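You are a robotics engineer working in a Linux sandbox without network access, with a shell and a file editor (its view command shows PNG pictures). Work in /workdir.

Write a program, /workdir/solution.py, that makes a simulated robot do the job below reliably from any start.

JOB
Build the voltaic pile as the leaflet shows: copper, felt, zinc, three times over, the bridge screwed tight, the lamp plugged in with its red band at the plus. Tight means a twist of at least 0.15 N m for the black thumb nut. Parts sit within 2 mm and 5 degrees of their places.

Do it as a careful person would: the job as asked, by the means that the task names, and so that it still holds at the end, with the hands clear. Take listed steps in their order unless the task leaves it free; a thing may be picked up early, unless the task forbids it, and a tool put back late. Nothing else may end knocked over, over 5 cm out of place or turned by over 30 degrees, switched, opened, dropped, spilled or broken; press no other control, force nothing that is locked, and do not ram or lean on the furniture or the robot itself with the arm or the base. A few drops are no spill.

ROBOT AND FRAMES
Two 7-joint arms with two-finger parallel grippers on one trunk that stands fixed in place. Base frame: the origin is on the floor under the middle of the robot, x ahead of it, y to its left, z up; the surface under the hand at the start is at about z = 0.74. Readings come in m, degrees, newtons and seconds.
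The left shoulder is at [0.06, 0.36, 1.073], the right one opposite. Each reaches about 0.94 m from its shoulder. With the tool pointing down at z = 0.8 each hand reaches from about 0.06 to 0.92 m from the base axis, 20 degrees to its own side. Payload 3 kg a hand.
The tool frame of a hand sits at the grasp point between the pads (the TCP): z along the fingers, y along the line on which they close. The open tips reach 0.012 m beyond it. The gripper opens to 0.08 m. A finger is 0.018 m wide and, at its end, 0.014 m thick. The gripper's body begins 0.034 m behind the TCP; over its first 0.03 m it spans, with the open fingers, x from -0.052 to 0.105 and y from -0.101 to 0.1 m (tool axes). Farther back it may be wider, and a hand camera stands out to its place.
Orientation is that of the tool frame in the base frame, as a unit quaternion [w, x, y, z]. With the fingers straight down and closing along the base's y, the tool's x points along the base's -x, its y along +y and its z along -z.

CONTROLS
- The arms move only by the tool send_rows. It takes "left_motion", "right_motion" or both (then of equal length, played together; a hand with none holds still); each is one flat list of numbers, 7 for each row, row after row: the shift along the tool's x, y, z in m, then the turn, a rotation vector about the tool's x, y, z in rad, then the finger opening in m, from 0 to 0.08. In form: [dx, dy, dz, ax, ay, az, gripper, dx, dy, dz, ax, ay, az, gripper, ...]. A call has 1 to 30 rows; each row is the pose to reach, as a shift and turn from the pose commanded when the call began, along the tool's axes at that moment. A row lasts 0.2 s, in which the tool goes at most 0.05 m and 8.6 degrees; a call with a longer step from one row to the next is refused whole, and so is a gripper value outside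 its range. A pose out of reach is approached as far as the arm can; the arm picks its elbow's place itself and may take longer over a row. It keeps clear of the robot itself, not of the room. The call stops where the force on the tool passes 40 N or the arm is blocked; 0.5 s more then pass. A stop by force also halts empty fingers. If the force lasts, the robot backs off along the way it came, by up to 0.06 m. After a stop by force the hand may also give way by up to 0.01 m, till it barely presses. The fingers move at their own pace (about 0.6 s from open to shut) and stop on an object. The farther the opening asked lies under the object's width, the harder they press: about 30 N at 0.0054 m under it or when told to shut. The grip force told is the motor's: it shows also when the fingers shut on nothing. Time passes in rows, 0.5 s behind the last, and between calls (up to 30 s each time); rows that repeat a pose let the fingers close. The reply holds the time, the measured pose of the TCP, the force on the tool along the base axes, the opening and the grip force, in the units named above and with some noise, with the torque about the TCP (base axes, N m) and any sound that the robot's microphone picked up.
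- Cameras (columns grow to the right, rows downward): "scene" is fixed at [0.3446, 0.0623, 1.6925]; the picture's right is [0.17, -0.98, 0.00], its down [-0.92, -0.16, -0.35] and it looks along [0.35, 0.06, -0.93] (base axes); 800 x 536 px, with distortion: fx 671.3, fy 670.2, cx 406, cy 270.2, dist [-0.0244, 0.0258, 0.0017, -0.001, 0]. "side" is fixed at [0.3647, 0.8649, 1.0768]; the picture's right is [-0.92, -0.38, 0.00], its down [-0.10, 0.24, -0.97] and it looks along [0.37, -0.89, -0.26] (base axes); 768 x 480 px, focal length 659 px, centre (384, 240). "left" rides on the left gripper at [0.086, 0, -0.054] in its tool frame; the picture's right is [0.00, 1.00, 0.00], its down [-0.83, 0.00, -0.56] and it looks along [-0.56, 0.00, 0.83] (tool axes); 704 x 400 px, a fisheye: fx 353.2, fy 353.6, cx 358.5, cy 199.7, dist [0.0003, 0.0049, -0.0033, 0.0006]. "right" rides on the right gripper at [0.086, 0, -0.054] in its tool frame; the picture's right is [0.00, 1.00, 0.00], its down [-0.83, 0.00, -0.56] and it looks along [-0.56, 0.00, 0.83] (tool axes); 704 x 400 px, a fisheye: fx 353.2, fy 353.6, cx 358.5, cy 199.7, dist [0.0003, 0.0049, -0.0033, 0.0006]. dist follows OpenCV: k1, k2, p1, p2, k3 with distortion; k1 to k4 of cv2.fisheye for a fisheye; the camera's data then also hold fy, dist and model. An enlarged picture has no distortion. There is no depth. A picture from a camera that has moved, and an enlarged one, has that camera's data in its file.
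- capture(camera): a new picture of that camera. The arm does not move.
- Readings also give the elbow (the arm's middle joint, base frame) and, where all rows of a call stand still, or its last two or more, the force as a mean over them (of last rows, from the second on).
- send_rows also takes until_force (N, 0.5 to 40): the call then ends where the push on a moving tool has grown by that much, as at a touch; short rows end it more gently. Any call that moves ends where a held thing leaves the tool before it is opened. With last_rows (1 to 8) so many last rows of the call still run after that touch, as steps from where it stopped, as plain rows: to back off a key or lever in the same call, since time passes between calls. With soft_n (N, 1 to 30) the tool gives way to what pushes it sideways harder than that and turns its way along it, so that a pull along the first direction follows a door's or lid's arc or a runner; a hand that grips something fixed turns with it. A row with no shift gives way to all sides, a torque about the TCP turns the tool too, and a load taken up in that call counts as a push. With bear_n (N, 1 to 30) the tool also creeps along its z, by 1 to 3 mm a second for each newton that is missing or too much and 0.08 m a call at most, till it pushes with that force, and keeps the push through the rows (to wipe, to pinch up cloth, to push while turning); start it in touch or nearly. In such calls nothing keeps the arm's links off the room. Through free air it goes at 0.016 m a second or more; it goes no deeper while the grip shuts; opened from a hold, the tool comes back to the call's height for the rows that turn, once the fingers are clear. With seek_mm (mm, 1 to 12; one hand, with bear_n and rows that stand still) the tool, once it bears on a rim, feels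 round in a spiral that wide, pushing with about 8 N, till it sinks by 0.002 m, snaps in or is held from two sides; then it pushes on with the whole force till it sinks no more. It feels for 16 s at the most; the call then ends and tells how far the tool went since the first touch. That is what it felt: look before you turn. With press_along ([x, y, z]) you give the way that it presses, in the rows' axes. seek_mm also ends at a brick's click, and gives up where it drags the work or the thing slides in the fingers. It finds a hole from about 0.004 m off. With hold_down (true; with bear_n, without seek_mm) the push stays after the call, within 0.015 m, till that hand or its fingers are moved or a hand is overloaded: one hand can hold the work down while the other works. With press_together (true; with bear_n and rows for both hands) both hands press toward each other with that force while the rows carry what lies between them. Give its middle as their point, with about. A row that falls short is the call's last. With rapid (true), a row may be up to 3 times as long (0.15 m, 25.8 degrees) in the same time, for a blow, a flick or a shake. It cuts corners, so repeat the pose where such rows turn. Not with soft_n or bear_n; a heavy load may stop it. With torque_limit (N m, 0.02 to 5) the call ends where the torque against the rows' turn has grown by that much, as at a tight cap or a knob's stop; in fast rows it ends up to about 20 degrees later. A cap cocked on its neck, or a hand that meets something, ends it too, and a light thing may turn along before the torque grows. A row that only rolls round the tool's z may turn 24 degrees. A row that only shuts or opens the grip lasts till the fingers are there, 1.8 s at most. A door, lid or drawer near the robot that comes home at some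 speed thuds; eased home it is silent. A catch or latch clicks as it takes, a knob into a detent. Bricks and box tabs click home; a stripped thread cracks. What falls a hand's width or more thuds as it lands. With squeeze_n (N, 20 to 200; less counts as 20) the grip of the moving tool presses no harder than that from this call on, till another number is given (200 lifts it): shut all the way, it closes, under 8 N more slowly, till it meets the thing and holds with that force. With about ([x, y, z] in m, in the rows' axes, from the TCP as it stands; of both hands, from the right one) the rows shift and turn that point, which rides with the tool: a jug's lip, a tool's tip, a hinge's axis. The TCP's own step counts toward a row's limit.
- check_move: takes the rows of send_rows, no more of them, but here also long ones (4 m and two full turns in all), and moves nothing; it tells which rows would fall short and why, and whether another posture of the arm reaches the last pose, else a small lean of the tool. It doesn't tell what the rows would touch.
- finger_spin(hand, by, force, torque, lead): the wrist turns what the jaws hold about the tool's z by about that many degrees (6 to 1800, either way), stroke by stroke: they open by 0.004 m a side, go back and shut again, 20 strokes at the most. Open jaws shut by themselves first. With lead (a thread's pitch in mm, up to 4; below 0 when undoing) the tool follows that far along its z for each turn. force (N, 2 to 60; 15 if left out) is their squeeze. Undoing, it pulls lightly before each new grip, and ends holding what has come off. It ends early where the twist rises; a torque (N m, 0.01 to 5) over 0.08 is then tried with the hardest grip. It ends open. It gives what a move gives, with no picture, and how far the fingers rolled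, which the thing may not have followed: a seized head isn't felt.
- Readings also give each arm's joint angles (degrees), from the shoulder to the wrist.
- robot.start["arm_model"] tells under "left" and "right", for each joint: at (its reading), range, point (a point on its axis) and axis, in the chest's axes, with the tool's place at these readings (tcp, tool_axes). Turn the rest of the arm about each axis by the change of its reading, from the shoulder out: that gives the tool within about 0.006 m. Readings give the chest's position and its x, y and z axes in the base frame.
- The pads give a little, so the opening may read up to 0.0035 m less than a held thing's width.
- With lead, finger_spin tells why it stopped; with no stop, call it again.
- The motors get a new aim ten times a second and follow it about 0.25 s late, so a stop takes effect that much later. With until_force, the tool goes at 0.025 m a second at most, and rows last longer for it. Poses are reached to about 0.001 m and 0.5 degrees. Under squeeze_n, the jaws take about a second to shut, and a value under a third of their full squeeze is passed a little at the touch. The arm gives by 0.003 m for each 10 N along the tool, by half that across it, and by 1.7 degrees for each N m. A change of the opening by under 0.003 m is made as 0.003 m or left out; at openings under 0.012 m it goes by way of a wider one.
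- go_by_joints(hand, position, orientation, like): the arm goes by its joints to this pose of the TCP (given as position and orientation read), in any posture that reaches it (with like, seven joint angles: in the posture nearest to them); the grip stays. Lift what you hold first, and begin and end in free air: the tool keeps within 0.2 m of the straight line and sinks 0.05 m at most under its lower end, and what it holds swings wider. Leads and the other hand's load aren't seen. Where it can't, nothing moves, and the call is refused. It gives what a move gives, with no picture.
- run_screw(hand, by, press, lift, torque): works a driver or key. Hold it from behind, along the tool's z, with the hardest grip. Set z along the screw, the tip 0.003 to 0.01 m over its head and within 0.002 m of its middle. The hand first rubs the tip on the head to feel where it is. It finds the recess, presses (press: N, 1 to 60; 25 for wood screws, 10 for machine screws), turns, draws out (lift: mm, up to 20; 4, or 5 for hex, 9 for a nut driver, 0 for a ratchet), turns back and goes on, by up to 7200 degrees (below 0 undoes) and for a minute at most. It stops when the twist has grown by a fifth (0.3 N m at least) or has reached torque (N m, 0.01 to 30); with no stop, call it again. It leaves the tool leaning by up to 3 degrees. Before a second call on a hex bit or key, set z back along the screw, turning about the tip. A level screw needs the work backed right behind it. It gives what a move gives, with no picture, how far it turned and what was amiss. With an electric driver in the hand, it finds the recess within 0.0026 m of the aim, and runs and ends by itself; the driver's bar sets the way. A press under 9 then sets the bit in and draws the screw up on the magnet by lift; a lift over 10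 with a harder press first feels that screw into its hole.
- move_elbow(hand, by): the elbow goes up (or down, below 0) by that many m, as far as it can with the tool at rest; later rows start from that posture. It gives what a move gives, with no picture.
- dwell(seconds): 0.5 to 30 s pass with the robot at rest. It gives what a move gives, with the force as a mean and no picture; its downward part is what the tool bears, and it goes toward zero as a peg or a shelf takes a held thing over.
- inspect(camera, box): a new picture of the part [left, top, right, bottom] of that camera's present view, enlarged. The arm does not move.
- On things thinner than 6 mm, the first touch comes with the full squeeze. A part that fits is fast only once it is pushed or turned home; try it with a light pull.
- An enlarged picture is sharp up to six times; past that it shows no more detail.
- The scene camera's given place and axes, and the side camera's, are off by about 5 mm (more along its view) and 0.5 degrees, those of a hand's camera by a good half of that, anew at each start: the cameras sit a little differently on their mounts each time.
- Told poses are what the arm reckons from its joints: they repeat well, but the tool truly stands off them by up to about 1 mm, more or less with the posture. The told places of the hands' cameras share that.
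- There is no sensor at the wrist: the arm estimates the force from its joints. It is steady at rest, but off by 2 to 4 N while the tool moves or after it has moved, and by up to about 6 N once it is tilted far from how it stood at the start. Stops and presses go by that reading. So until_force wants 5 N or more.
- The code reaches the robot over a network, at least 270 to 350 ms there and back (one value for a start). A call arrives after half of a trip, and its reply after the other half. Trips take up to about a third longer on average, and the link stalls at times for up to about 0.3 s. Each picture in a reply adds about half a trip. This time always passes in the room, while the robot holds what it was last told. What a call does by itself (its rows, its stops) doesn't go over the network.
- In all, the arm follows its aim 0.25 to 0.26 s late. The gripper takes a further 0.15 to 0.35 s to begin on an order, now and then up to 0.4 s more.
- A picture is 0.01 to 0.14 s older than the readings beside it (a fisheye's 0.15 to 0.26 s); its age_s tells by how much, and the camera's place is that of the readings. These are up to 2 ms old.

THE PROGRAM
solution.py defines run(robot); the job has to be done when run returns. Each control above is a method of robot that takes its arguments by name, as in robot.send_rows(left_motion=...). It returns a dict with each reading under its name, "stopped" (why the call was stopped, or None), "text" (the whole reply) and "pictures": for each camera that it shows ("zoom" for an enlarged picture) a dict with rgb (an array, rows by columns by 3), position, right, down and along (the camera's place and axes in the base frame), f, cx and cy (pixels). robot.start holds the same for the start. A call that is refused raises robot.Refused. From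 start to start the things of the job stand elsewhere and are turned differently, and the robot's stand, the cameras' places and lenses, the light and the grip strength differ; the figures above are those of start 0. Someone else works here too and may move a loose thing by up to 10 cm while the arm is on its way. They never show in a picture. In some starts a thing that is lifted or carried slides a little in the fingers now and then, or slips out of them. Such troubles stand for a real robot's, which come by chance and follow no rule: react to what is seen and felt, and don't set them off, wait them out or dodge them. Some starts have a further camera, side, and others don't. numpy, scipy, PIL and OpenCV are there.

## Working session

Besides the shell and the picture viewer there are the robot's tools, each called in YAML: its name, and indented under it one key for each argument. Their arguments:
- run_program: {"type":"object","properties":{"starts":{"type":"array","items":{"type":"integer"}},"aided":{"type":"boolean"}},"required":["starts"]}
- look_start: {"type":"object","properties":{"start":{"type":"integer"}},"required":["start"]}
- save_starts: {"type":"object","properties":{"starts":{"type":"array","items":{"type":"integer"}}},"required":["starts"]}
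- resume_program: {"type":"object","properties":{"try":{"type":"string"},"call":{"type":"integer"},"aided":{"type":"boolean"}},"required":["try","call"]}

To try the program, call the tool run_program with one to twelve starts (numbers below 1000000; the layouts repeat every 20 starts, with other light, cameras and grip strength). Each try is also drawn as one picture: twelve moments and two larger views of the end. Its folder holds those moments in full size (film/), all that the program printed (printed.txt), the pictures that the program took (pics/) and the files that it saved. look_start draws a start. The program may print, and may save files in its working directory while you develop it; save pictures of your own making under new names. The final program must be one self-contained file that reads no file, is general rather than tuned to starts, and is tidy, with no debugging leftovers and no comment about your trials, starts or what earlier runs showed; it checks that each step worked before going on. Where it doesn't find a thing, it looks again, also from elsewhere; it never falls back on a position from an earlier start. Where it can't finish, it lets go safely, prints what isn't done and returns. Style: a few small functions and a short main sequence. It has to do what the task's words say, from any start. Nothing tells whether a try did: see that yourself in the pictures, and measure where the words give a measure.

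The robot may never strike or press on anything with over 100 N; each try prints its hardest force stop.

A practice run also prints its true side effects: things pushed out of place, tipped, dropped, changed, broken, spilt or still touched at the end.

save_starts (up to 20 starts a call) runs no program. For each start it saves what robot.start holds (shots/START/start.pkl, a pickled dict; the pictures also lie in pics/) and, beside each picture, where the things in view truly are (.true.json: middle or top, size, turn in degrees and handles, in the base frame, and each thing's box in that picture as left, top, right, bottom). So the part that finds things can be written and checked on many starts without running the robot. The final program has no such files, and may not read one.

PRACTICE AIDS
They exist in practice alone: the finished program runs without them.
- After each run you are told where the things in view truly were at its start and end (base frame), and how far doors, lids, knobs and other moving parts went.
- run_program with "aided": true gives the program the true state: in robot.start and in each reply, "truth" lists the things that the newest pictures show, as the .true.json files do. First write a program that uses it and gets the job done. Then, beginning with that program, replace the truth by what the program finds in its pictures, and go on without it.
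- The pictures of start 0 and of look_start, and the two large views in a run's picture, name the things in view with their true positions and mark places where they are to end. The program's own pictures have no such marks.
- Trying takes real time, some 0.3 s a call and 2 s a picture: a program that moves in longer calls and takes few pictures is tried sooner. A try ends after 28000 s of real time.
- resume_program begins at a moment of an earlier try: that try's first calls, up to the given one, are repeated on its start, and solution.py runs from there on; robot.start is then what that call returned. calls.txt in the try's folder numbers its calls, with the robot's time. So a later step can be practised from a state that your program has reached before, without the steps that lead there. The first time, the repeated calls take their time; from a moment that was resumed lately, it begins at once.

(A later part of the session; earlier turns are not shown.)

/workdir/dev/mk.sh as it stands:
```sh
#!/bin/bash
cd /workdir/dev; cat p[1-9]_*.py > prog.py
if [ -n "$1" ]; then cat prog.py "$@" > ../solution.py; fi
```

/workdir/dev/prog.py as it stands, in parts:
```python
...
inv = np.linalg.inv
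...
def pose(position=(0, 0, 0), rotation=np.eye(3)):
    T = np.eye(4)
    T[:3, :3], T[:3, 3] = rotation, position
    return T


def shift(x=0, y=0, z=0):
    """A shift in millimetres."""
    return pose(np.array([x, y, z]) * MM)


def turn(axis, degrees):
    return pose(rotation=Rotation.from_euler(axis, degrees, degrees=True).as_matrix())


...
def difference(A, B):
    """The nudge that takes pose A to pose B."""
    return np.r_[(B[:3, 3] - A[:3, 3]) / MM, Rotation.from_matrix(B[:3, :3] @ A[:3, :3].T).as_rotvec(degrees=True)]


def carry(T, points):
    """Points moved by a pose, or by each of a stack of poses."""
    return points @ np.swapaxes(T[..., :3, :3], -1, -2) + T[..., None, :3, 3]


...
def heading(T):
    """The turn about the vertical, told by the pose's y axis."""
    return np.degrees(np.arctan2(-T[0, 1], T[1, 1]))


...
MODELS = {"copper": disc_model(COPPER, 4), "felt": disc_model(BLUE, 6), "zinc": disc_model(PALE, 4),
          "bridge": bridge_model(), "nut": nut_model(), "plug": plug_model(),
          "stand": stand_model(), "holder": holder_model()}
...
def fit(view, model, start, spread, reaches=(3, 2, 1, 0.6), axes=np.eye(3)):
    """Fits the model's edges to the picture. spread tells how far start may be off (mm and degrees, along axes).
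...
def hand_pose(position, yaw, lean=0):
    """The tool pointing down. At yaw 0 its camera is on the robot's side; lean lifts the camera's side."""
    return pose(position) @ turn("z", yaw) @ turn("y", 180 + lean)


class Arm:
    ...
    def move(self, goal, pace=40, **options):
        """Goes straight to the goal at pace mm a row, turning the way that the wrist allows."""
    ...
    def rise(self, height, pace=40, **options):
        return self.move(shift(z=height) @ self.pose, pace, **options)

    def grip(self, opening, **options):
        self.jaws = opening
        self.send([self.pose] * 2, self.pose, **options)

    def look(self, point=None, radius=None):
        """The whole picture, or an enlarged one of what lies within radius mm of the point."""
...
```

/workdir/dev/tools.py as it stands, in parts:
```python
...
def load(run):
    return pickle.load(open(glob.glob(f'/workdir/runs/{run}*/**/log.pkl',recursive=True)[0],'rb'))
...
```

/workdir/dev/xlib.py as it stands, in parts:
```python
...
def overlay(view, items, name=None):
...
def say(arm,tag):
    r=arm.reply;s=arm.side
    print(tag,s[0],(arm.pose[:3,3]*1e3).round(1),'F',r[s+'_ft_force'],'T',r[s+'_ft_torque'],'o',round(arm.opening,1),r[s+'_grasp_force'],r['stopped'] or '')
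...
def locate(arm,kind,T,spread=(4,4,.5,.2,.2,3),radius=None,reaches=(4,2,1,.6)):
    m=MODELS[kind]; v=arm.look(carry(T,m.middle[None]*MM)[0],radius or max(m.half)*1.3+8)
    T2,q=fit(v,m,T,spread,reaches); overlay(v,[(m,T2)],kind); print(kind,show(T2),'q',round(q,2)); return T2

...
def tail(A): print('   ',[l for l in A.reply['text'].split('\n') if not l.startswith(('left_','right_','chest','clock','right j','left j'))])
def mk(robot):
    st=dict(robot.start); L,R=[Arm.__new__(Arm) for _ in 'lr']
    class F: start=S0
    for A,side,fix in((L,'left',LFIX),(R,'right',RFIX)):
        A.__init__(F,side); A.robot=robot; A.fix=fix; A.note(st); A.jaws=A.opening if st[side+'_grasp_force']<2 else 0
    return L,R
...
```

```bash
cd /workdir/dev; cat xlib.py x1.py x2.py x3.py tools.py ev1.py; ls ../runs ../shots; cat ../solution.py | tail -60
```

```text
import pickle
np.set_printoptions(suppress=True, precision=2, linewidth=200)
_n=[0]
def overlay(view, items, name=None):
    im=np.clip(view.image,0,255).astype(np.uint8).copy()
    for model,T in items:
        p,o,vis=edge_points(view,model.edges,T)
        for u in view.project(p)[vis]:
            if abs(u).max()<5000: cv2.circle(im,(int(round(u[0]*16)),int(round(u[1]*16))),16,(0,255,0),-1,cv2.LINE_AA,4)
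    if name:
        _n[0]+=1; cv2.imwrite(f'o{_n[0]:03d}_{name}.jpg',im[...,::-1])
    return im
def say(arm,tag):
    r=arm.reply;s=arm.side
    print(tag,s[0],(arm.pose[:3,3]*1e3).round(1),'F',r[s+'_ft_force'],'T',r[s+'_ft_torque'],'o',round(arm.opening,1),r[s+'_grasp_force'],r['stopped'] or '')
def show(T): return f"{(T[:3,3]*1e3).round(2)} yaw {heading(T):.2f} tilt {T[:2,2]*57.3}"
def cal(arm,stand):
    views=[]
    for yaw,lean,h in ((0,0,150),(-60,0,130),(60,25,150),(30,-10,120),(0,30,170)):
        yaw=yaw-20*arm.sign
        T=hand_pose((0,0,0),yaw,lean); cam=T@arm.mount
        aim=unit(cam[:3,2]-.15*cam[:3,1]*1)
        T[:3,3]=stand[:3,3]-aim*(h+70)*MM/-aim[2]-cam[:3,3]
        arm.move(T); views.append(arm.look(stand[:3,3],120))
    st=calibrate(arm,views,stand)
    for v in views: v.pose=v.told@arm.fix
    overlay(views[0],[(MODELS['stand'],st)],'cal')
    print('stand',show(st)); return st
def locate(arm,kind,T,spread=(4,4,.5,.2,.2,3),radius=None,reaches=(4,2,1,.6)):
    m=MODELS[kind]; v=arm.look(carry(T,m.middle[None]*MM)[0],radius or max(m.half)*1.3+8)
    T2,q=fit(v,m,T,spread,reaches); overlay(v,[(m,T2)],kind); print(kind,show(T2),'q',round(q,2)); return T2

LFIX,RFIX,STAND0=[np.array(m) for m in [[[0.999997, -8.4e-05, 0.002318, 0.0013], [8.5e-05, 1.0, -0.000591, -0.000143], [-0.002318, 0.000591, 0.999997, -0.003359], [0.0, 0.0, 0.0, 1.0]], [[0.999963, 0.00234, 0.008237, -0.001717], [-0.002359, 0.999994, 0.002357, 0.00043], [-0.008231, -0.002376, 0.999963, 0.005125], [0.0, 0.0, 0.0, 1.0]], [[-0.457537, -0.88919, 0.000314, 0.663154], [0.88919, -0.457537, -0.000666, 0.131299], [0.000736, -2.5e-05, 1.0, 0.760562], [0.0, 0.0, 0.0, 1.0]]]]
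import dataclasses
def squashed(o):
    e=MODELS['felt'].edges.copy(); e[:,1]*=min(1,(o+.3)/44)
    return dataclasses.replace(MODELS['felt'],edges=e)
def pick(A,kind,T,dz,yaw,open_):
    A.jaws=open_; A.move(hand_pose(T[:3,3]*[1,1,0]+[0,0,.90],yaw))
    A.move(hand_pose(T[:3,3]+[0,0,.075],yaw))
    D=locate(A,kind,T@turn('z',yaw if MODELS[kind].symmetry==1 else 0))
    G=hand_pose(D[:3,3]+[0,0,dz*MM],yaw)
    A.move(shift(z=20)@G); A.move(G,5,until_force=8)
    A.grip(0); say(A,'shut')
    held=inv(A.pose)@D
    A.rise(20,5); A.rise(100); return held
def aim(A,kind,held,stand,x,yaw,top=POST_TOP):
    A.move(hand_pose((stand@shift(x,0,top))[:3,3]+[0,0,.045],yaw))
    MODELS['sq']=squashed(A.opening)
    D=locate(A,'sq' if kind=='felt' else kind,A.pose@held,(2,2,2,3,3,.1 if MODELS[kind].symmetry==1 else 3)); held=inv(A.pose)@D; print('held',show(held))
    stand=locate(A,'stand',stand,(2,2,.2,.05,.05,1),130)
    return held,stand
def tail(A): print('   ',[l for l in A.reply['text'].split('\n') if not l.startswith(('left_','right_','chest','clock','right j','left j'))])
def mk(robot):
    st=dict(robot.start); L,R=[Arm.__new__(Arm) for _ in 'lr']
    class F: start=S0
    for A,side,fix in((L,'left',LFIX),(R,'right',RFIX)):
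        A.__init__(F,side); A.robot=robot; A.fix=fix; A.note(st); A.jaws=A.opening if st[side+'_grasp_force']<2 else 0
    return L,R
S0={'left_position': [0.5841, 0.3581, 1.0841], 'left_orientation': [0.0, -0.001, 1.0, 0.0], 'left_ft_force': [0.0, 0.0, 0.0], 'left_ft_torque': [0.0, 0.0, 0.0], 'left_opening': 0.08, 'left_grasp_force': 0.0, 'left_joint angles': [0.5, -4.6, -0.2, 121.9, 0.0, 62.7, 0.3], 'left_elbow': [0.1171, 0.36, 1.3949], 'right_position': [0.6515, -0.1497, 1.0854], 'right_orientation': [0.0, -0.001, 1.0, 0.0], 'right_ft_force': [0.0, 0.0, 0.0], 'right_ft_torque': [0.0, 0.0, 0.0], 'right_opening': 0.08, 'right_grasp_force': 0.1, 'right_joint angles': [16.0, 13.3, 4.0, 99.0, -1.0, 67.7, 20.2], 'right_elbow': [0.2051, -0.3119, 1.362], 'pictures': {'left': {'position': [0.4974, 0.3582, 1.1386], 'right': [-0.0006, 1.0, -0.0005], 'down': [0.8282, 0.0008, 0.5603], 'along': [0.5604, -0.0001, -0.8282], 'f': 353.2, 'cx': 358.5, 'cy': 199.7, 'fy': 353.6, 'dist': [0.0003, 0.0049, -0.0033, 0.0006], 'model': 'fisheye', 'age_s': 0.246}, 'right': {'position': [0.5656, -0.1493, 1.1388], 'right': [-0.0003, 1.0, -0.0009], 'down': [0.8278, 0.0007, 0.5611], 'along': [0.5611, -0.0006, -0.8278], 'f': 353.2, 'cx': 358.5, 'cy': 199.7, 'fy': 353.6, 'dist': [0.0003, 0.0049, -0.0033, 0.0006], 'model': 'fisheye', 'age_s': 0.206}}}
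for _p in S0['pictures'].values(): _p['rgb']=np.full((400,704,3),100,np.uint8)
def tr(robot,*names,cam='scene'):
    t=robot.capture(camera=cam).get('truth') or []
    t=t['things'] if isinstance(t,dict) else t
    print('  TR',[(x['name'][-5:],x['centre'],x['yaw'],x.get('tilt')) for x in t if any(n in x['name'] for n in names) and x['centre'][2]>(.76 if 'nut' in x['name'] else 0)])
def put_disc(A,kind,xy,stand,seat,yaw=0):
    held=pick(A,kind,pose((*xy,stand[2,3]-.0035)),10,yaw,58)
    held,stand=aim(A,kind,held,stand,POST_X,yaw)
    top=stand@shift(POST_X,0,POST_TOP)
    def goal(h): return pose(top[:3,3]+[0,0,h*MM]-(A.pose@held)[:3,3]+A.pose[:3,3],A.pose[:3,:3])
    for h in (15,3): A.move(goal(h),8); print('h',h,(goal(h)-A.pose)[:3,3]*1e3)
    ok=A.move(goal(max(-41,seat+3.5-59)),3,until_force=10); say(A,'in'); print((goal(0)-A.pose)[:3,3]*1e3)
    for k in range(3):
      if goal(0)[2,3]-A.pose[2,3]<.011 and not ok:
        A.send([A.pose]*3,A.pose,bear_n=6,seek_mm=2); say(A,'seek'); tail(A); print((goal(0)-A.pose)[:3,3]*1e3)
    A.grip(58); say(A,'open'); tail(A)
    A.rise(70)
    return stand
def run(robot):
    L,R=Arm(robot,'left'),Arm(robot,'right'); L.fix,R.fix,stand=LFIX,RFIX,STAND0@shift(0,0,-1.1)
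    L.move(hand_pose((.4,.55,1.05),0))
    stand=put_disc(R,'copper',(.735,-.072),stand,4)
    stand=put_disc(R,'felt',(.807,-.072),stand,8)
    stand=put_disc(R,'zinc',(.663,-.072),stand,14)
    R.move(hand_pose((.4,-.45,1.05),0)); stand=STAND0
    for kind,xy,seat in (('copper',(.672,.312),18),('felt',(.669,.388),22),('zinc',(.744,.316),28),('copper',(.812,.395),32),('felt',(.816,.319),36),('zinc',(.74,.392),42)):
        stand=put_disc(L,kind,xy,stand,seat)
    L.move(hand_pose((.4,.55,1.05),0))
def inhand(A,held):
    D=locate(A,'plug',A.pose@held,(2,2,2,4,4,4),reaches=(3,2,1,.6)); h=inv(A.pose)@D; print('  moved in hand',difference(held,h)); return h
def run(robot):
    L,R=mk(robot); stand=pose((.6597,.1285,.7595))@turn('z',115.2)
    P=nudge(pose((.5954,-.175,.7497),Rotation.from_matrix(np.array([[0,.9,.44],[0,-.44,.9],[1,0,0]])).as_matrix()),[-.7,.35,-.6,-.1,.2,-1.8])
    c=carry(P,np.array([[0,0,.011]]))[0]; yaw=heading(P)+180; print(yaw)
    R.jaws=52; R.move(hand_pose(c+[0,0,.15],yaw)); R.move(hand_pose(c+[0,0,.075],yaw))
    P=locate(R,'plug',P,(3,3,3,5,5,5)); c=carry(P,np.array([[0,0,.011]]))[0]
    G=hand_pose([*c[:2],.7615],heading(P)+180)
    R.move(shift(z=25)@G); R.move(G,5,until_force=8); R.grip(0); say(R,'shut'); held=inv(R.pose)@P
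    R.rise(20,5); R.rise(80); held=inhand(R,held)
    led=(R.pose@held)[:3,2]; d=135+90-np.degrees(np.arctan2(led[1],led[0]))-90
    G=turn('z',d)@R.pose; G[:3,3]=.47,-.15,.86; R.move(G); held=inhand(R,held)
    h=(R.pose@held)[2,3]-.7393-.01045
    R.move(shift(z=-h*1e3+10)@R.pose); R.rise(-10,3,until_force=6); say(R,'laid'); P=R.pose@held
    R.grip(52); R.rise(75); P=locate(R,'plug',P,(3,3,1,2,2,5))
    led=P[:3,2]; yaw=np.degrees(np.arctan2(led[1],led[0])); print('yaw',yaw)
    c=carry(P,np.array([[0,0,.014]]))[0]; G=hand_pose([*c[:2],.7393+.0165],yaw,48)
    R.move(shift(z=60)@G); say(R,'lean'); print(R.reply['right_joint angles'],R.reply['right_elbow']); P=locate(R,'plug',P,(3,3,3,2,2,5))
    c=carry(P,np.array([[0,0,.014]]))[0]; G=hand_pose([*c[:2],P[2,3]+.006],yaw,48)
    R.move(shift(z=25)@G); R.move(G,5,until_force=8); R.grip(0); say(R,'shut'); held=inv(R.pose)@P
    R.rise(20,5); R.rise(100); held=inhand(R,held)
    H=pose((.6675,-.1443,.7645))@turn('z',90)
    if (H@inv(held))[1,1]*0+abs(heading(H@inv(held))-90)>45: H=H@turn('z',180)
    R.move(shift(z=140)@H@inv(held)); say(R,'up'); print(R.reply['right_joint angles'],R.reply['right_elbow'])
    R.move(shift(z=65)@H@inv(held)); held=inhand(R,held); H=locate(R,'holder',H,(3,3,1,.1,.1,2))
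    for h in (30,17): R.move(shift(z=h)@H@inv(held),8); print(difference(R.pose,shift(z=h)@H@inv(held)))
    R.move(shift(z=4)@H@inv(held),3,until_force=8); say(R,'in'); overlay(R.look(H[:3,3],40),[],'in')
    R.grip(52); R.rise(80); say(R,'out')
    R.move(hand_pose(H[:3,3]+[0,0,.085],90)); P=locate(R,'plug',H,(3,3,3,5,5,5)); print(difference(H,P))
def inhand(A,held):
    v=A.look(carry(A.pose@held,np.array([[0,0,.011]]))[0],32)
    D,q=fit(v,MODELS['plug'],A.pose@held,(2,.7,2,.5,4,.5),axes=A.pose[:3,:3]); overlay(v,[(MODELS['plug'],D)],'plug'); h=inv(A.pose)@D; print('  moved in hand',q,difference(held,h)); return h
def run(robot):
    L,R=mk(robot); stand=pose((.6597,.1285,.7595))@turn('z',115.2)
    P=pose((.66712,-.14391,.7646))@turn('z',-91.2)
    R.jaws=50; R.move(hand_pose(P[:3,3]+[0,0,.085],0)); R.move(hand_pose(P[:3,3]+[0,0,.085],-91)); P=locate(R,'plug',P,(3,3,3,5,5,5))
    G=hand_pose(P[:3,3]+[0,0,.019],heading(P)); R.move(shift(z=25)@G); R.move(G,5,until_force=8); R.grip(0); say(R,'shut'); held=inv(R.pose)@P
    R.rise(20,5,until_force=8); R.rise(120); held=inhand(R,held)
    H=stand@shift(78,0,0)
    R.move(shift(z=140)@H@inv(held)); R.move(shift(z=45)@H@inv(held)); say(R,'over'); print(R.reply['right_joint angles'],difference(R.pose,shift(z=45)@H@inv(held)))
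    held=inhand(R,held); stand=locate(R,'stand',stand,(2,2,.2,.05,.05,1),130); H=stand@shift(78,0,0)
    for h in (28,17): R.move(shift(z=h)@H@inv(held),8); print(difference(R.pose,shift(z=h)@H@inv(held)))
    for f in (6,10,16,25,32):
        R.move(shift(z=-10)@H@inv(held),2,until_force=f); say(R,f'in{f}'); tail(R); print(difference(R.pose,H@inv(held))); held=inhand(R,held); print(difference(R.pose,H@inv(held)))
    R.grip(50); R.rise(70); P=locate(R,'plug',H,(3,3,3,5,5,5)); print(difference(H,P))
    R.rise(100); R.move(hand_pose((.4,-.5,1.0),0))
import cv2,numpy as np,pickle,glob,sys
def sheet(ims,cols,out='v/a.png',w=None):
    if w: ims=[cv2.resize(i,(w,int(i.shape[0]*w/i.shape[1])),interpolation=cv2.INTER_AREA if w<i.shape[1] else cv2.INTER_CUBIC) for i in ims]
    H=max(i.shape[0] for i in ims);W=max(i.shape[1] for i in ims)
    ims=[cv2.copyMakeBorder(np.ascontiguousarray(i),0,H-i.shape[0],0,W-i.shape[1],cv2.BORDER_CONSTANT) for i in ims]
    while len(ims)%cols: ims.append(ims[0]*0)
    cv2.imwrite('/workdir/'+out,np.vstack([np.hstack(ims[i:i+cols]) for i in range(0,len(ims),cols)])[...,::-1])
def load(run):
    return pickle.load(open(glob.glob(f'/workdir/runs/{run}*/**/log.pkl',recursive=True)[0],'rb'))
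from lib0 import project,rz,ry,Rot
def ortho(pic,O,R,xr,yr,res):
    xs=np.arange(xr[0],xr[1]+1e-9,res);ys=np.arange(yr[1],yr[0]-1e-9,-res)
    X,Y=np.meshgrid(xs,ys);P=np.array(O)+np.stack([X,Y,0*X],-1).reshape(-1,3)@R.T
    u=project(pic,P).reshape(*X.shape,2).astype('f4')
    return cv2.remap(pic['rgb'],u[...,0],u[...,1],cv2.INTER_CUBIC)
def grid(im,xr,yr,res,step=.01):
    im=im.copy()
    for x in np.arange(np.ceil(xr[0]/step-1e-6)*step,xr[1],step):
        c=int(round((x-xr[0])/res)); im[::4,c]=(0,255,255); cv2.putText(im,'%d'%round(x*1e3),(c+1,10),0,.35,(0,255,0))
    for y in np.arange(np.ceil(yr[0]/step-1e-6)*step,yr[1],step):
        r=min(int(round((yr[1]-y)/res)),len(im)-1); im[r,::4]=(0,255,255); cv2.putText(im,'%d'%round(y*1e3),(0,r-1),0,.35,(0,255,0))
    return im
import json
def truth(i):
    T={}
    for f in glob.glob(f'/workdir/shots/{i%20}/pics/*.true.json')+glob.glob(f'/workdir/shots/{i%20+20}/pics/*.true.json'):
        for t in json.load(open(f))['things']: T[(t['name'],tuple(t['centre']))]=t
    return list(T.values())
def runsheet(run,pat='',cols=3,w=450,sl=slice(None)):
    f=[x for x in sorted(glob.glob(f'/workdir/runs/{run}*/o[0-9]*.jpg')) if pat in x.split('/')[-1]][sl]
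    ims=[cv2.imread(x)[...,::-1].copy() for x in f]
    for i,x in zip(ims,f): cv2.putText(i,x.split('/')[-1][:-4],(5,22),0,.8,(255,255,0),2)
    sheet(ims,cols,w=w)
if __name__=='__main__':
    a=sys.argv[1:]+['']*5
    runsheet(a[0],a[1],int(a[2] or 3),int(a[3] or 450),eval('slice('+(a[4] or 'None')+')'))
def pics(run):
    out=[]
    for f in sorted(glob.glob(f'/workdir/runs/{run}*/pics/*.png')):
        p=json.load(open(f[:-4]+'.json')); p['rgb']=cv2.imread(f)[...,::-1]; p['name']=f.split('/')[-1]; out.append(p)
    return out
import sys,time,collections
from tools import *
import prog as P
from prog import np
KN={'copper':'copper disc','felt':'felt disc','zinc':'zinc disc','bridge':'brass bridge','nut':'black thumb nut','plug':'lamp plug','stand':'pile stand'}
good=collections.defaultdict(list);bad=collections.defaultdict(list);tm=collections.Counter()
kinds=sys.argv[3:] or KN
for i in range(int(sys.argv[1]),int(sys.argv[2])):
    s=pickle.load(open(f'../shots/{i}/start.pkl','rb'));TT=truth(i)
    for h in('left','right'):
        v=P.View(s['pictures'][h],np.eye(4))
        for k in kinds:
            t0=time.time();D=P.detect(v,k,.74,np.array([.65,v.pose[1,3],0]),.36);tm[k]+=time.time()-t0
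            tr=[np.array(t['centre']) for t in TT if t['name']==KN[k]]
            used=set()
            for T,q in D:
                c=P.carry(T,P.MODELS[k].middle[None]*1e-3)[0]; d=[np.hypot(*(c-t)[:2]) for t in tr]
                if min(d)<.016: good[k].append(q); used.add(int(np.argmin(d)))
                else: bad[k].append((round(q,2),i,h[0],c[:2].round(2).tolist()))
            for j,t in enumerate(tr):
                u=v.project(t); m=45 if k=='stand' else 22
                if j not in used and 100<u[0]<610 and m<u[1]<285-m and np.hypot(t[0]-.65,t[1]-v.pose[1,3])<.33: print('MISS',i,h,k,t,u.round())
np.set_printoptions(suppress=True,precision=2)
for k in kinds: print(k,len(good[k]),np.percentile(good[k],[0,5,20,50,100]),'t',round(tm[k],1),'bad',len(bad[k]),[(float(a),*b) for a,*b in sorted(bad[k])[::-1][:6]])
../runs:
002_start0
003_start0
004_start0
005_start0
008_start0
009_start0
010_start0
011_start0
012_start0
013_start0
014_start0
015_start0
016_start0
017_start0
018_start0
019_start0
020_start0

../shots:
0
1
10
11
12
13
14
15
16
17
18
19
2
20
21
22
23
24
25
26
27
28
29
3
30
31
32
33
34
35
36
37
38
39
4
40
41
42
43
44
45
46
47
48
49
5
50
51
52
53
54
55
56
57
58
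59
6
7
8
9
        T[:3,3]=stand[:3,3]-aim*(h+70)*MM/-aim[2]-cam[:3,3]
        arm.move(T); views.append(arm.look(stand[:3,3],120))
    st=calibrate(arm,views,stand)
    for v in views: v.pose=v.told@arm.fix
    overlay(views[0],[(MODELS['stand'],st)],'cal')
    print('stand',show(st)); return st
def locate(arm,kind,T,spread=(4,4,.5,.2,.2,3),radius=None,reaches=(4,2,1,.6)):
    m=MODELS[kind]; v=arm.look(carry(T,m.middle[None]*MM)[0],radius or max(m.half)*1.3+8)
    T2,q=fit(v,m,T,spread,reaches); overlay(v,[(m,T2)],kind); print(kind,show(T2),'q',round(q,2)); return T2

LFIX,RFIX,STAND0=[np.array(m) for m in [[[0.999997, -8.4e-05, 0.002318, 0.0013], [8.5e-05, 1.0, -0.000591, -0.000143], [-0.002318, 0.000591, 0.999997, -0.003359], [0.0, 0.0, 0.0, 1.0]], [[0.999963, 0.00234, 0.008237, -0.001717], [-0.002359, 0.999994, 0.002357, 0.00043], [-0.008231, -0.002376, 0.999963, 0.005125], [0.0, 0.0, 0.0, 1.0]], [[-0.457537, -0.88919, 0.000314, 0.663154], [0.88919, -0.457537, -0.000666, 0.131299], [0.000736, -2.5e-05, 1.0, 0.760562], [0.0, 0.0, 0.0, 1.0]]]]
import dataclasses
def squashed(o):
    e=MODELS['felt'].edges.copy(); e[:,1]*=min(1,(o+.3)/44)
    return dataclasses.replace(MODELS['felt'],edges=e)
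def pick(A,kind,T,dz,yaw,open_):
    A.jaws=open_; A.move(hand_pose(T[:3,3]*[1,1,0]+[0,0,.90],yaw))
    A.move(hand_pose(T[:3,3]+[0,0,.075],yaw))
    D=locate(A,kind,T@turn('z',yaw if MODELS[kind].symmetry==1 else 0))
    G=hand_pose(D[:3,3]+[0,0,dz*MM],yaw)
    A.move(shift(z=20)@G); A.move(G,5,until_force=8)
    A.grip(0); say(A,'shut')
    held=inv(A.pose)@D
    A.rise(20,5); A.rise(100); return held
def aim(A,kind,held,stand,x,yaw,top=POST_TOP):
    A.move(hand_pose((stand@shift(x,0,top))[:3,3]+[0,0,.045],yaw))
    MODELS['sq']=squashed(A.opening)
    D=locate(A,'sq' if kind=='felt' else kind,A.pose@held,(2,2,2,3,3,.1 if MODELS[kind].symmetry==1 else 3)); held=inv(A.pose)@D; print('held',show(held))
    stand=locate(A,'stand',stand,(2,2,.2,.05,.05,1),130)
    return held,stand
def tail(A): print('   ',[l for l in A.reply['text'].split('\n') if not l.startswith(('left_','right_','chest','clock','right j','left j'))])
def mk(robot):
    st=dict(robot.start); L,R=[Arm.__new__(Arm) for _ in 'lr']
    class F: start=S0
    for A,side,fix in((L,'left',LFIX),(R,'right',RFIX)):
        A.__init__(F,side); A.robot=robot; A.fix=fix; A.note(st); A.jaws=A.opening if st[side+'_grasp_force']<2 else 0
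    return L,R
S0={'left_position': [0.5841, 0.3581, 1.0841], 'left_orientation': [0.0, -0.001, 1.0, 0.0], 'left_ft_force': [0.0, 0.0, 0.0], 'left_ft_torque': [0.0, 0.0, 0.0], 'left_opening': 0.08, 'left_grasp_force': 0.0, 'left_joint angles': [0.5, -4.6, -0.2, 121.9, 0.0, 62.7, 0.3], 'left_elbow': [0.1171, 0.36, 1.3949], 'right_position': [0.6515, -0.1497, 1.0854], 'right_orientation': [0.0, -0.001, 1.0, 0.0], 'right_ft_force': [0.0, 0.0, 0.0], 'right_ft_torque': [0.0, 0.0, 0.0], 'right_opening': 0.08, 'right_grasp_force': 0.1, 'right_joint angles': [16.0, 13.3, 4.0, 99.0, -1.0, 67.7, 20.2], 'right_elbow': [0.2051, -0.3119, 1.362], 'pictures': {'left': {'position': [0.4974, 0.3582, 1.1386], 'right': [-0.0006, 1.0, -0.0005], 'down': [0.8282, 0.0008, 0.5603], 'along': [0.5604, -0.0001, -0.8282], 'f': 353.2, 'cx': 358.5, 'cy': 199.7, 'fy': 353.6, 'dist': [0.0003, 0.0049, -0.0033, 0.0006], 'model': 'fisheye', 'age_s': 0.246}, 'right': {'position': [0.5656, -0.1493, 1.1388], 'right': [-0.0003, 1.0, -0.0009], 'down': [0.8278, 0.0007, 0.5611], 'along': [0.5611, -0.0006, -0.8278], 'f': 353.2, 'cx': 358.5, 'cy': 199.7, 'fy': 353.6, 'dist': [0.0003, 0.0049, -0.0033, 0.0006], 'model': 'fisheye', 'age_s': 0.206}}}
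for _p in S0['pictures'].values(): _p['rgb']=np.full((400,704,3),100,np.uint8)
def tr(robot,*names,cam='scene'):
    t=robot.capture(camera=cam).get('truth') or []
    t=t['things'] if isinstance(t,dict) else t
    print('  TR',[(x['name'][-5:],x['centre'],x['yaw'],x.get('tilt')) for x in t if any(n in x['name'] for n in names) and x['centre'][2]>(.76 if 'nut' in x['name'] else 0)])
def inhand(A,held):
    v=A.look(carry(A.pose@held,np.array([[0,0,.011]]))[0],32)
    D,q=fit(v,MODELS['plug'],A.pose@held,(2,.7,2,.5,4,.5),axes=A.pose[:3,:3]); overlay(v,[(MODELS['plug'],D)],'plug'); h=inv(A.pose)@D; print('  moved in hand',q,difference(held,h)); return h
def run(robot):
    L,R=mk(robot); stand=pose((.6597,.1285,.7595))@turn('z',115.2)
    P=pose((.66712,-.14391,.7646))@turn('z',-91.2)
    R.jaws=50; R.move(hand_pose(P[:3,3]+[0,0,.085],0)); R.move(hand_pose(P[:3,3]+[0,0,.085],-91)); P=locate(R,'plug',P,(3,3,3,5,5,5))
    G=hand_pose(P[:3,3]+[0,0,.019],heading(P)); R.move(shift(z=25)@G); R.move(G,5,until_force=8); R.grip(0); say(R,'shut'); held=inv(R.pose)@P
    R.rise(20,5,until_force=8); R.rise(120); held=inhand(R,held)
    H=stand@shift(78,0,0)
    R.move(shift(z=140)@H@inv(held)); R.move(shift(z=45)@H@inv(held)); say(R,'over'); print(R.reply['right_joint angles'],difference(R.pose,shift(z=45)@H@inv(held)))
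    held=inhand(R,held); stand=locate(R,'stand',stand,(2,2,.2,.05,.05,1),130); H=stand@shift(78,0,0)
    for h in (28,17): R.move(shift(z=h)@H@inv(held),8); print(difference(R.pose,shift(z=h)@H@inv(held)))
    for f in (6,10,16,25,32):
        R.move(shift(z=-10)@H@inv(held),2,until_force=f); say(R,f'in{f}'); tail(R); print(difference(R.pose,H@inv(held))); held=inhand(R,held); print(difference(R.pose,H@inv(held)))
    R.grip(50); R.rise(70); P=locate(R,'plug',H,(3,3,3,5,5,5)); print(difference(H,P))
    R.rise(100); R.move(hand_pose((.4,-.5,1.0),0))
```

View /workdir/start0/pics/000_scene.png

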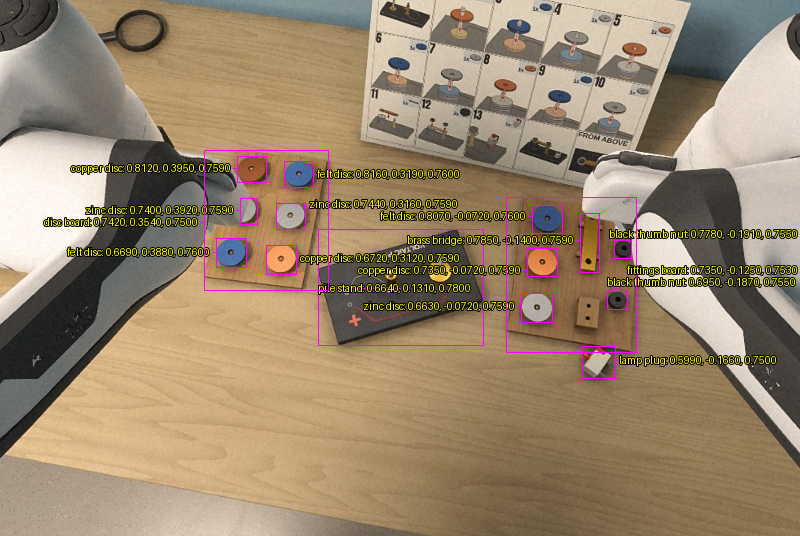

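```bash
cd /workdir; ls runs/020_start0 runs/020_start0/film; cat runs/020_start0/printed.txt | cut -c1-260; cat shots/0/pics/000_scene.true.json | python3 -c "
import json,sys
d=json.load(sys.stdin)
for k in d:
    if k!='things': print(k,d[k])
for t in d['things']: print({k:v for k,v in t.items() if k!='box'})"
```

```text
runs/020_start0:
calls.txt
film
film.png
o001_plug.jpg
o002_plug.jpg
o003_plug.jpg
o004_stand.jpg
o005_plug.jpg
o006_plug.jpg
o007_plug.jpg
o008_plug.jpg
o009_plug.jpg
o010_plug.jpg
pics
printed.txt
solution.py

runs/020_start0/film:
00_933s.png
01_933s.png
02_987s.png
03_987s.png
04_987s.png
05_987s.png
06_1041s.png
07_1041s.png
08_1041s.png
09_1041s.png
10_1068s.png
11_1068s.png
plug [ 666.95 -144.21  764.87] yaw -91.12 tilt [0.14 1.29] q 0.75
shut r [ 667.  -143.7  784.1] F [0.6, -0.8, 0.1] T [0.24, 0.39, -0.03] o 35.4 30.1 
  moved in hand 0.8417721518987342 [0.04 0.15 0.12 0.06 1.66 0.04]
over r [627.1 198.3 823.3] F [0.3, -0.8, -0.6] T [0.23, 0.12, 0.06] o 35.4 30.1 
[42.1, 69.1, 5.2, 44.7, -4.6, 66.8, -69.9] [-0.2   0.32  0.55  0.11 -0.3  -0.12]
  moved in hand 0.7911392405063291 [-0.6  -0.74 -0.22 -0.09  0.06 -0.02]
stand [659.59 128.5  759.55] yaw 115.25 tilt [ 0.02 -0.02] q 0.87
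[ 0.4  -0.41  0.01  0.02  0.19 -0.09]
[-0.5  -0.21  0.11  0.12  0.13 -0.09]
in6 r [626.8 198.1 789.6] F [0.5, -0.3, 2.1] T [0.06, 0.23, -0.03] o 35.4 30.1 stopped in row 7 (right hand): the force on the tool changed by as much as was asked; the commanded pose now lies on the row's line, as far along as the tool got
    ["stopped in row 7 (right hand): the force on the tool changed by as much as was asked; the commanded pose now lies on the row's line, as far along as the tool got"]
[ -0.5   -0.41 -10.89   0.12   0.13  -0.09]
  moved in hand 0.0949367088607595 [ 3.22  0.96 -2.21 -1.93 -6.08  0.44]
[ -2.34   4.28 -13.39  -4.54  -4.24   0.35]
in10 r [626.1 198.6 788.2] F [0.2, 0.0, 3.1] T [-0.03, 0.22, 0.18] o 35.4 29.6 stopped in row 4 (right hand): the force on the tool changed by as much as was asked; the commanded pose now lies on the row's line, as far along as the tool got
    ["stopped in row 4 (right hand): the force on the tool changed by as much as was asked; the commanded pose now lies on the row's line, as far along as the tool got"]
[ -1.64   3.78 -11.99  -3.68  -3.29   0.5 ]
  moved in hand 0.08227848101265822 [ 5.54  0.02 -1.48 -0.18 13.93  0.01]
[ -2.35   5.19 -12.22   8.95   2.6    0.77]
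in16 r [626.5 197.4 784.2] F [0.2, -2.9, 2.5] T [-0.03, 0.17, 0.2] o 35.4 29.9 stopped in row 6 (right hand): the force on the tool changed by as much as was asked; the commanded pose now lies on the row's line, as far along as the tool got
    ["stopped in row 6 (right hand): the force on the tool changed by as much as was asked; the commanded pose now lies on the row's line, as far along as the tool got"]
[-2.75  6.39 -8.22  6.12  1.53  0.74]
  moved in hand 0.13291139240506328 [ 4.35 -2.01 -2.67  0.9  -4.26 -0.03]
[ -6.8   10.79 -11.06   1.89   0.48   0.7 ]
in25 r [625.6 199.3 782.7] F [-3.5, -5.3, 2.6] T [0.24, 0.13, -0.14] o 35.4 29.8 stopped in row 8 (right hand): the force on the tool changed by as much as was asked; the commanded pose now lies on the row's line, as far along as the tool got
    ["stopped in row 8 (right hand): the force on the tool changed by as much as was asked; the commanded pose now lies on the row's line, as far along as the tool got"]
[-5.9   8.89 -9.56  0.68  0.3   0.28]
  moved in hand 0.17088607594936708 [ -1.84  -0.24  -0.88  -1.03 -10.76  -0.38]
[ -6.37   9.14 -12.58  -8.55  -5.3   -0.34]
in32 r [625.3 201.3 782.5] F [-3.9, -7.8, 4.5] T [0.35, 0.36, 0.1] o 35.4 29.6 stopped in row 10 (right hand): the force on the tool passed its limit at 40 N (the readings are from after the stop); the commanded pose is now the measured one
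    ['stops so far: 1, the hardest at 40 N', 'stopped in row 10 (right hand): the force on the tool passed its limit at 40 N (the readings are from after the stop); the commanded pose is now the measured one']
[ -6.07   7.14 -12.38  -4.3   -2.83  -0.18]
  moved in hand 0.13291139240506328 [-12.91   2.62   5.38   0.06 -25.23   0.56]
[ -1.84   3.98  -6.83 -27.07 -13.69  -0.34]
plug [626.63 199.56 764.49] yaw 114.92 tilt [-0.19 -1.22] q 0.77
[ 0.31  0.51  4.91  1.2  -0.2  -0.32]
time_s 0.0
{'name': 'pile stand', 'centre': [0.664, 0.131, 0.78], 'size': [0.22, 0.12, 0.079], 'yaw': 117.0, 'tilt': 0, 'foot_top_z': [0.74, 0.819]}
{'name': 'copper disc', 'centre': [0.812, 0.395, 0.759], 'size': [0.043, 0.043, 0.004], 'yaw': -87.0, 'tilt': 0, 'foot_top_z': [0.757, 0.761]}
{'name': 'felt disc', 'centre': [0.669, 0.388, 0.76], 'size': [0.043, 0.043, 0.006], 'yaw': -87.0, 'tilt': 0, 'foot_top_z': [0.757, 0.763]}
{'name': 'zinc disc', 'centre': [0.663, -0.072, 0.759], 'size': [0.043, 0.043, 0.004], 'yaw': -90.0, 'tilt': 0, 'foot_top_z': [0.757, 0.761]}
{'name': 'copper disc', 'centre': [0.672, 0.312, 0.759], 'size': [0.043, 0.043, 0.004], 'yaw': -87.0, 'tilt': 0, 'foot_top_z': [0.757, 0.761]}
{'name': 'felt disc', 'centre': [0.807, -0.072, 0.76], 'size': [0.043, 0.043, 0.006], 'yaw': -90.0, 'tilt': 0, 'foot_top_z': [0.757, 0.763]}
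{'name': 'zinc disc', 'centre': [0.744, 0.316, 0.759], 'size': [0.043, 0.043, 0.004], 'yaw': -87.0, 'tilt': 0, 'foot_top_z': [0.757, 0.761]}
{'name': 'copper disc', 'centre': [0.735, -0.072, 0.759], 'size': [0.043, 0.043, 0.004], 'yaw': -90.0, 'tilt': 0, 'foot_top_z': [0.757, 0.761]}
{'name': 'felt disc', 'centre': [0.816, 0.319, 0.76], 'size': [0.043, 0.043, 0.006], 'yaw': -87.0, 'tilt': 0, 'foot_top_z': [0.757, 0.763]}
{'name': 'zinc disc', 'centre': [0.74, 0.392, 0.759], 'size': [0.043, 0.043, 0.004], 'yaw': -87.0, 'tilt': 0, 'foot_top_z': [0.757, 0.761]}
{'name': 'brass bridge', 'centre': [0.785, -0.14, 0.759], 'size': [0.102, 0.022, 0.004], 'yaw': 0.0, 'tilt': 0, 'foot_top_z': [0.757, 0.761]}
{'name': 'black thumb nut', 'centre': [0.778, -0.191, 0.755], 'size': [0.025, 0.025, 0.014], 'yaw': 160.0, 'tilt': 0, 'foot_top_z': [0.748, 0.762]}
{'name': 'black thumb nut', 'centre': [0.695, -0.187, 0.755], 'size': [0.025, 0.025, 0.014], 'yaw': -34.0, 'tilt': 0, 'foot_top_z': [0.748, 0.762]}
{'name': 'lamp plug', 'centre': [0.599, -0.166, 0.75], 'size': [0.021, 0.036, 0.047], 'yaw': 176.0, 'tilt': 90, 'foot_top_z': [0.74, 0.761]}
{'name': 'fittings board', 'centre': [0.735, -0.125, 0.753], 'size': [0.18, 0.22, 0.026], 'yaw': -90.0, 'tilt': 0, 'foot_top_z': [0.74, 0.766]}
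{'name': 'disc board', 'centre': [0.742, 0.354, 0.75], 'size': [0.15, 0.22, 0.02], 'yaw': -87.0, 'tilt': 0, 'foot_top_z': [0.74, 0.76]}
```

```bash
cd /workdir/dev; cat > x3.py <<'E'
def inhand(A,held):
    v=A.look(carry(A.pose@held,np.array([[0,0,.011]]))[0],32)
    D,q=fit(v,MODELS['plug'],A.pose@held,(2,.7,2,.5,4,.5),axes=A.pose[:3,:3]); overlay(v,[(MODELS['plug'],D)],'plug'); h=inv(A.pose)@D; print('  moved in hand',q,difference(held,h)); return h
def run(robot):
    L,R=mk(robot); stand=pose((.6597,.1285,.7595))@turn('z',115.2)
    P=pose((.66712,-.14391,.7646))@turn('z',-91.2)
    R.jaws=50; R.move(hand_pose(P[:3,3]+[0,0,.085],89)); P=locate(R,'plug',P,(3,3,3,5,5,5))
    G=hand_pose(P[:3,3]+[0,0,.019],heading(P)+180); R.move(shift(z=25)@G); R.move(G,5,until_force=8); R.grip(0); say(R,'shut'); held=inv(R.pose)@P
    R.rise(20,5,until_force=8); R.rise(120); held=inhand(R,held)
    H=stand@shift(78,0,0)
    R.move(shift(z=140)@H@inv(held)); R.move(shift(z=45)@H@inv(held)); say(R,'over'); print(R.reply['right_joint angles'],difference(R.pose,shift(z=45)@H@inv(held)))
    held=inhand(R,held); stand=locate(R,'stand',stand,(2,2,.2,.05,.05,1),130); H=stand@shift(78,0,0)
    for h in (28,17): R.move(shift(z=h)@H@inv(held),8); print(difference(R.pose,shift(z=h)@H@inv(held)))
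    for f in (8,16,25,32):
        R.move(shift(z=-10)@H@inv(held),2,until_force=f); say(R,f'in{f}'); tail(R); print(difference(R.pose,H@inv(held))); inhand(R,held)
    R.rise(8,1,until_force=6); say(R,'pull'); print(difference(R.pose,H@inv(held)))
    R.grip(50); R.rise(70); P=locate(R,'plug',H,(3,3,3,5,5,5)); print(difference(H,P))
    R.rise(100); R.move(hand_pose((.4,-.5,1.0),0))
E
./mk.sh xlib.py x3.py
```

```text
(no output)
```

resume_program:
  try: "019_start0"
  call: 273
  aided: true

```text
start 0: the program ran to its end; ended at 1063 s after 29 calls; force stops 0; side effects: none; picture: runs/021_start0/film.png
truly, at the start (base frame, m): pile stand middle [0.664, 0.131, 0.78], turned 117.0 degrees; copper disc middle [0.812, 0.395, 0.759], turned -87.0 degrees; felt disc middle [0.669, 0.388, 0.76], turned -87.0 degrees; zinc disc middle [0.663, -0.072, 0.759], turned -90.0 degrees; copper disc middle [0.672, 0.312, 0.759], turned -87.0 degrees; felt disc middle [0.807, -0.072, 0.76], turned -90.0 degrees; zinc disc middle [0.744, 0.316, 0.759], turned -87.0 degrees; copper disc middle [0.735, -0.072, 0.759], turned -90.0 degrees; felt disc middle [0.816, 0.319, 0.76], turned -87.0 degrees; zinc disc middle [0.74, 0.392, 0.759], turned -87.0 degrees; brass bridge middle [0.785, -0.14, 0.759], turned 0.0 degrees; black thumb nut middle [0.778, -0.191, 0.755], turned 160.0 degrees; black thumb nut middle [0.695, -0.187, 0.755], turned -34.0 degrees; lamp plug middle [0.599, -0.166, 0.75], turned 176.0 degrees; fittings board middle [0.735, -0.125, 0.753], turned -90.0 degrees; disc board middle [0.742, 0.354, 0.75], turned -87.0 degrees
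truly, at the end (base frame, m): pile stand middle [0.659, 0.128, 0.78], turned 115.0 degrees; copper disc middle [0.686, 0.072, 0.794], turned -87.0 degrees; felt disc middle [0.685, 0.072, 0.785], turned -89.0 degrees; zinc disc middle [0.686, 0.072, 0.777], turned -92.0 degrees; copper disc middle [0.686, 0.073, 0.78], turned -89.0 degrees; felt disc middle [0.685, 0.073, 0.772], turned -92.0 degrees; zinc disc middle [0.685, 0.073, 0.79], turned -87.0 degrees; copper disc middle [0.685, 0.073, 0.767], turned -92.0 degrees; felt disc middle [0.685, 0.073, 0.799], turned -89.0 degrees; zinc disc middle [0.686, 0.073, 0.804], turned -88.0 degrees; brass bridge middle [0.67, 0.105, 0.809], turned 116.0 degrees; black thumb nut middle [0.654, 0.139, 0.818], turned -119.0 degrees; black thumb nut middle [0.685, 0.072, 0.817], turned -111.0 degrees; lamp plug middle [0.626, 0.199, 0.771], turned 115.0 degrees; orange t-shirt middle [0.689, 0.697, 0.771], its own corners (two of the hem, then the upper outer ends) [[0.721, 0.708, 0.749], [0.695, 0.715, 0.741], [0.631, 0.783, 0.741], [0.716, 0.597, 0.742]], the middle of its top edge [0.645, 0.68, 0.742], 21% lying open
plug [ 667.24 -144.2   765.03] yaw -91.29 tilt [-0.95 -0.55] q 0.77
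shut r [ 667.3 -144.2  784. ] F [-0.4, -0.2, 0.6] T [0.24, 0.05, 0.17] o 35.4 29.9 
  moved in hand 0.7974683544303798 [ 0.06 -0.45  0.7  -1.12  0.5   0.23]
over r [626.2 199.  823.8] F [-0.8, -0.3, 0.1] T [0.19, 0.1, 0.16] o 35.4 30.2 
[52.0, 69.2, -16.2, 46.0, 16.8, 66.5, 103.8] [ 0.75  0.19  0.37 -0.25  0.09 -0.21]
  moved in hand 0.8544303797468354 [ 0.46  1.3  -0.28  0.17  0.39  0.05]
stand [659.86 128.77 759.49] yaw 115.18 tilt [-0.01  0.01] q 0.4
[ 0.04 -0.3   0.27  0.02 -0.2   0.23]
[-0.36 -0.1  -0.73  0.02 -0.2   0.23]
in8 r [626.6 198.5 788. ] F [0.3, -0.3, 0.7] T [0.01, 0.35, 0.28] o 35.4 29.7 stopped in row 8 (right hand): the force on the tool changed by as much as was asked; the commanded pose now lies on the row's line, as far along as the tool got
    ["stopped in row 8 (right hand): the force on the tool changed by as much as was asked; the commanded pose now lies on the row's line, as far along as the tool got"]
[-0.56  0.1  -9.13  0.02 -0.2   0.13]
  moved in hand 0.8227848101265823 [ 0.32 -0.36 -0.02  0.08  0.06  0.03]
in16 r [626.5 198.4 782.9] F [1.0, -0.4, 1.9] T [0.0, 0.25, 0.15] o 35.4 30.1 stopped in row 8 (right hand): the force on the tool changed by as much as was asked; the commanded pose now lies on the row's line, as far along as the tool got
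    ["stopped in row 8 (right hand): the force on the tool changed by as much as was asked; the commanded pose now lies on the row's line, as far along as the tool got"]
[-0.46  0.2  -4.03  0.05  0.06 -0.12]
  moved in hand 0.759493670886076 [ 0.41 -0.25  0.07 -0.05  0.02 -0.21]
in25 r [626.4 198.7 778.1] F [-5.0, -10.1, 18.4] T [0.05, 0.43, 0.31] o 35.4 30.0 
    ['heard: snap']
[-0.36 -0.1   0.77  0.15 -0.    0.23]
  moved in hand 0.7531645569620253 [ 0.02 -0.37  0.08  0.05 -0.03 -0.22]
in32 r [626.6 198.9 777.4] F [-9.5, -14.8, 32.7] T [0.02, 0.44, 0.29] o 35.4 30.3 
    []
[-0.56 -0.3   1.47 -0.14  0.18  0.23]
  moved in hand 0.7531645569620253 [-0.1  -0.32 -0.63  0.23  0.1  -0.4 ]
pull r [626.6 198.9 777.4] F [-2.2, -6.6, 19.2] T [0.14, 0.33, 0.3] o 35.4 30.3 
[-0.56 -0.3   1.47 -0.14  0.18  0.29]
plug [627.03 199.28 758.81] yaw 115.38 tilt [-0.55  1.15] q 0.78
[ 0.37 -0.07 -0.67 -1.14 -0.53  0.19]
```

```bash
cd /workdir/dev; sed -i 's/\[0,0,.085\],89))/[0,0,.085],-91))/; s/heading(P)+180); R.move(shift(z=25)/heading(P)); R.move(shift(z=25)/; s/; tail(R); print(difference(R.pose,H@inv(held))); inhand(R,held)/; print(difference(R.pose,H@inv(held)),"snap" in R.reply["text"],[k for k in R.reply if "left" not in k and "right" not in k])/; s/for f in (8,16,25,32)/for f in (16,28)/' x3.py
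python3 - <<'E'
s=open('/workdir/dev/x3.py').read()
s=s.replace("    R.rise(8,1,until_force=6); say(R,'pull'); print(difference(R.pose,H@inv(held)))\n","    p=robot.inspect(camera='side',box=[250,150,550,350])\n    r=robot.check_move(right_motion=[0,0,-.1,0,0,0,.05,0,0,-.1,0,0,2.5,.05,.3,0,-.1,0,0,0,.05]); print({k:v for k,v in r.items() if 'left_' not in k and 'right_' not in k})\n")
open('/workdir/dev/x3.py','w').write(s)
E
./mk.sh xlib.py x3.py
```

```text
(no output)
```

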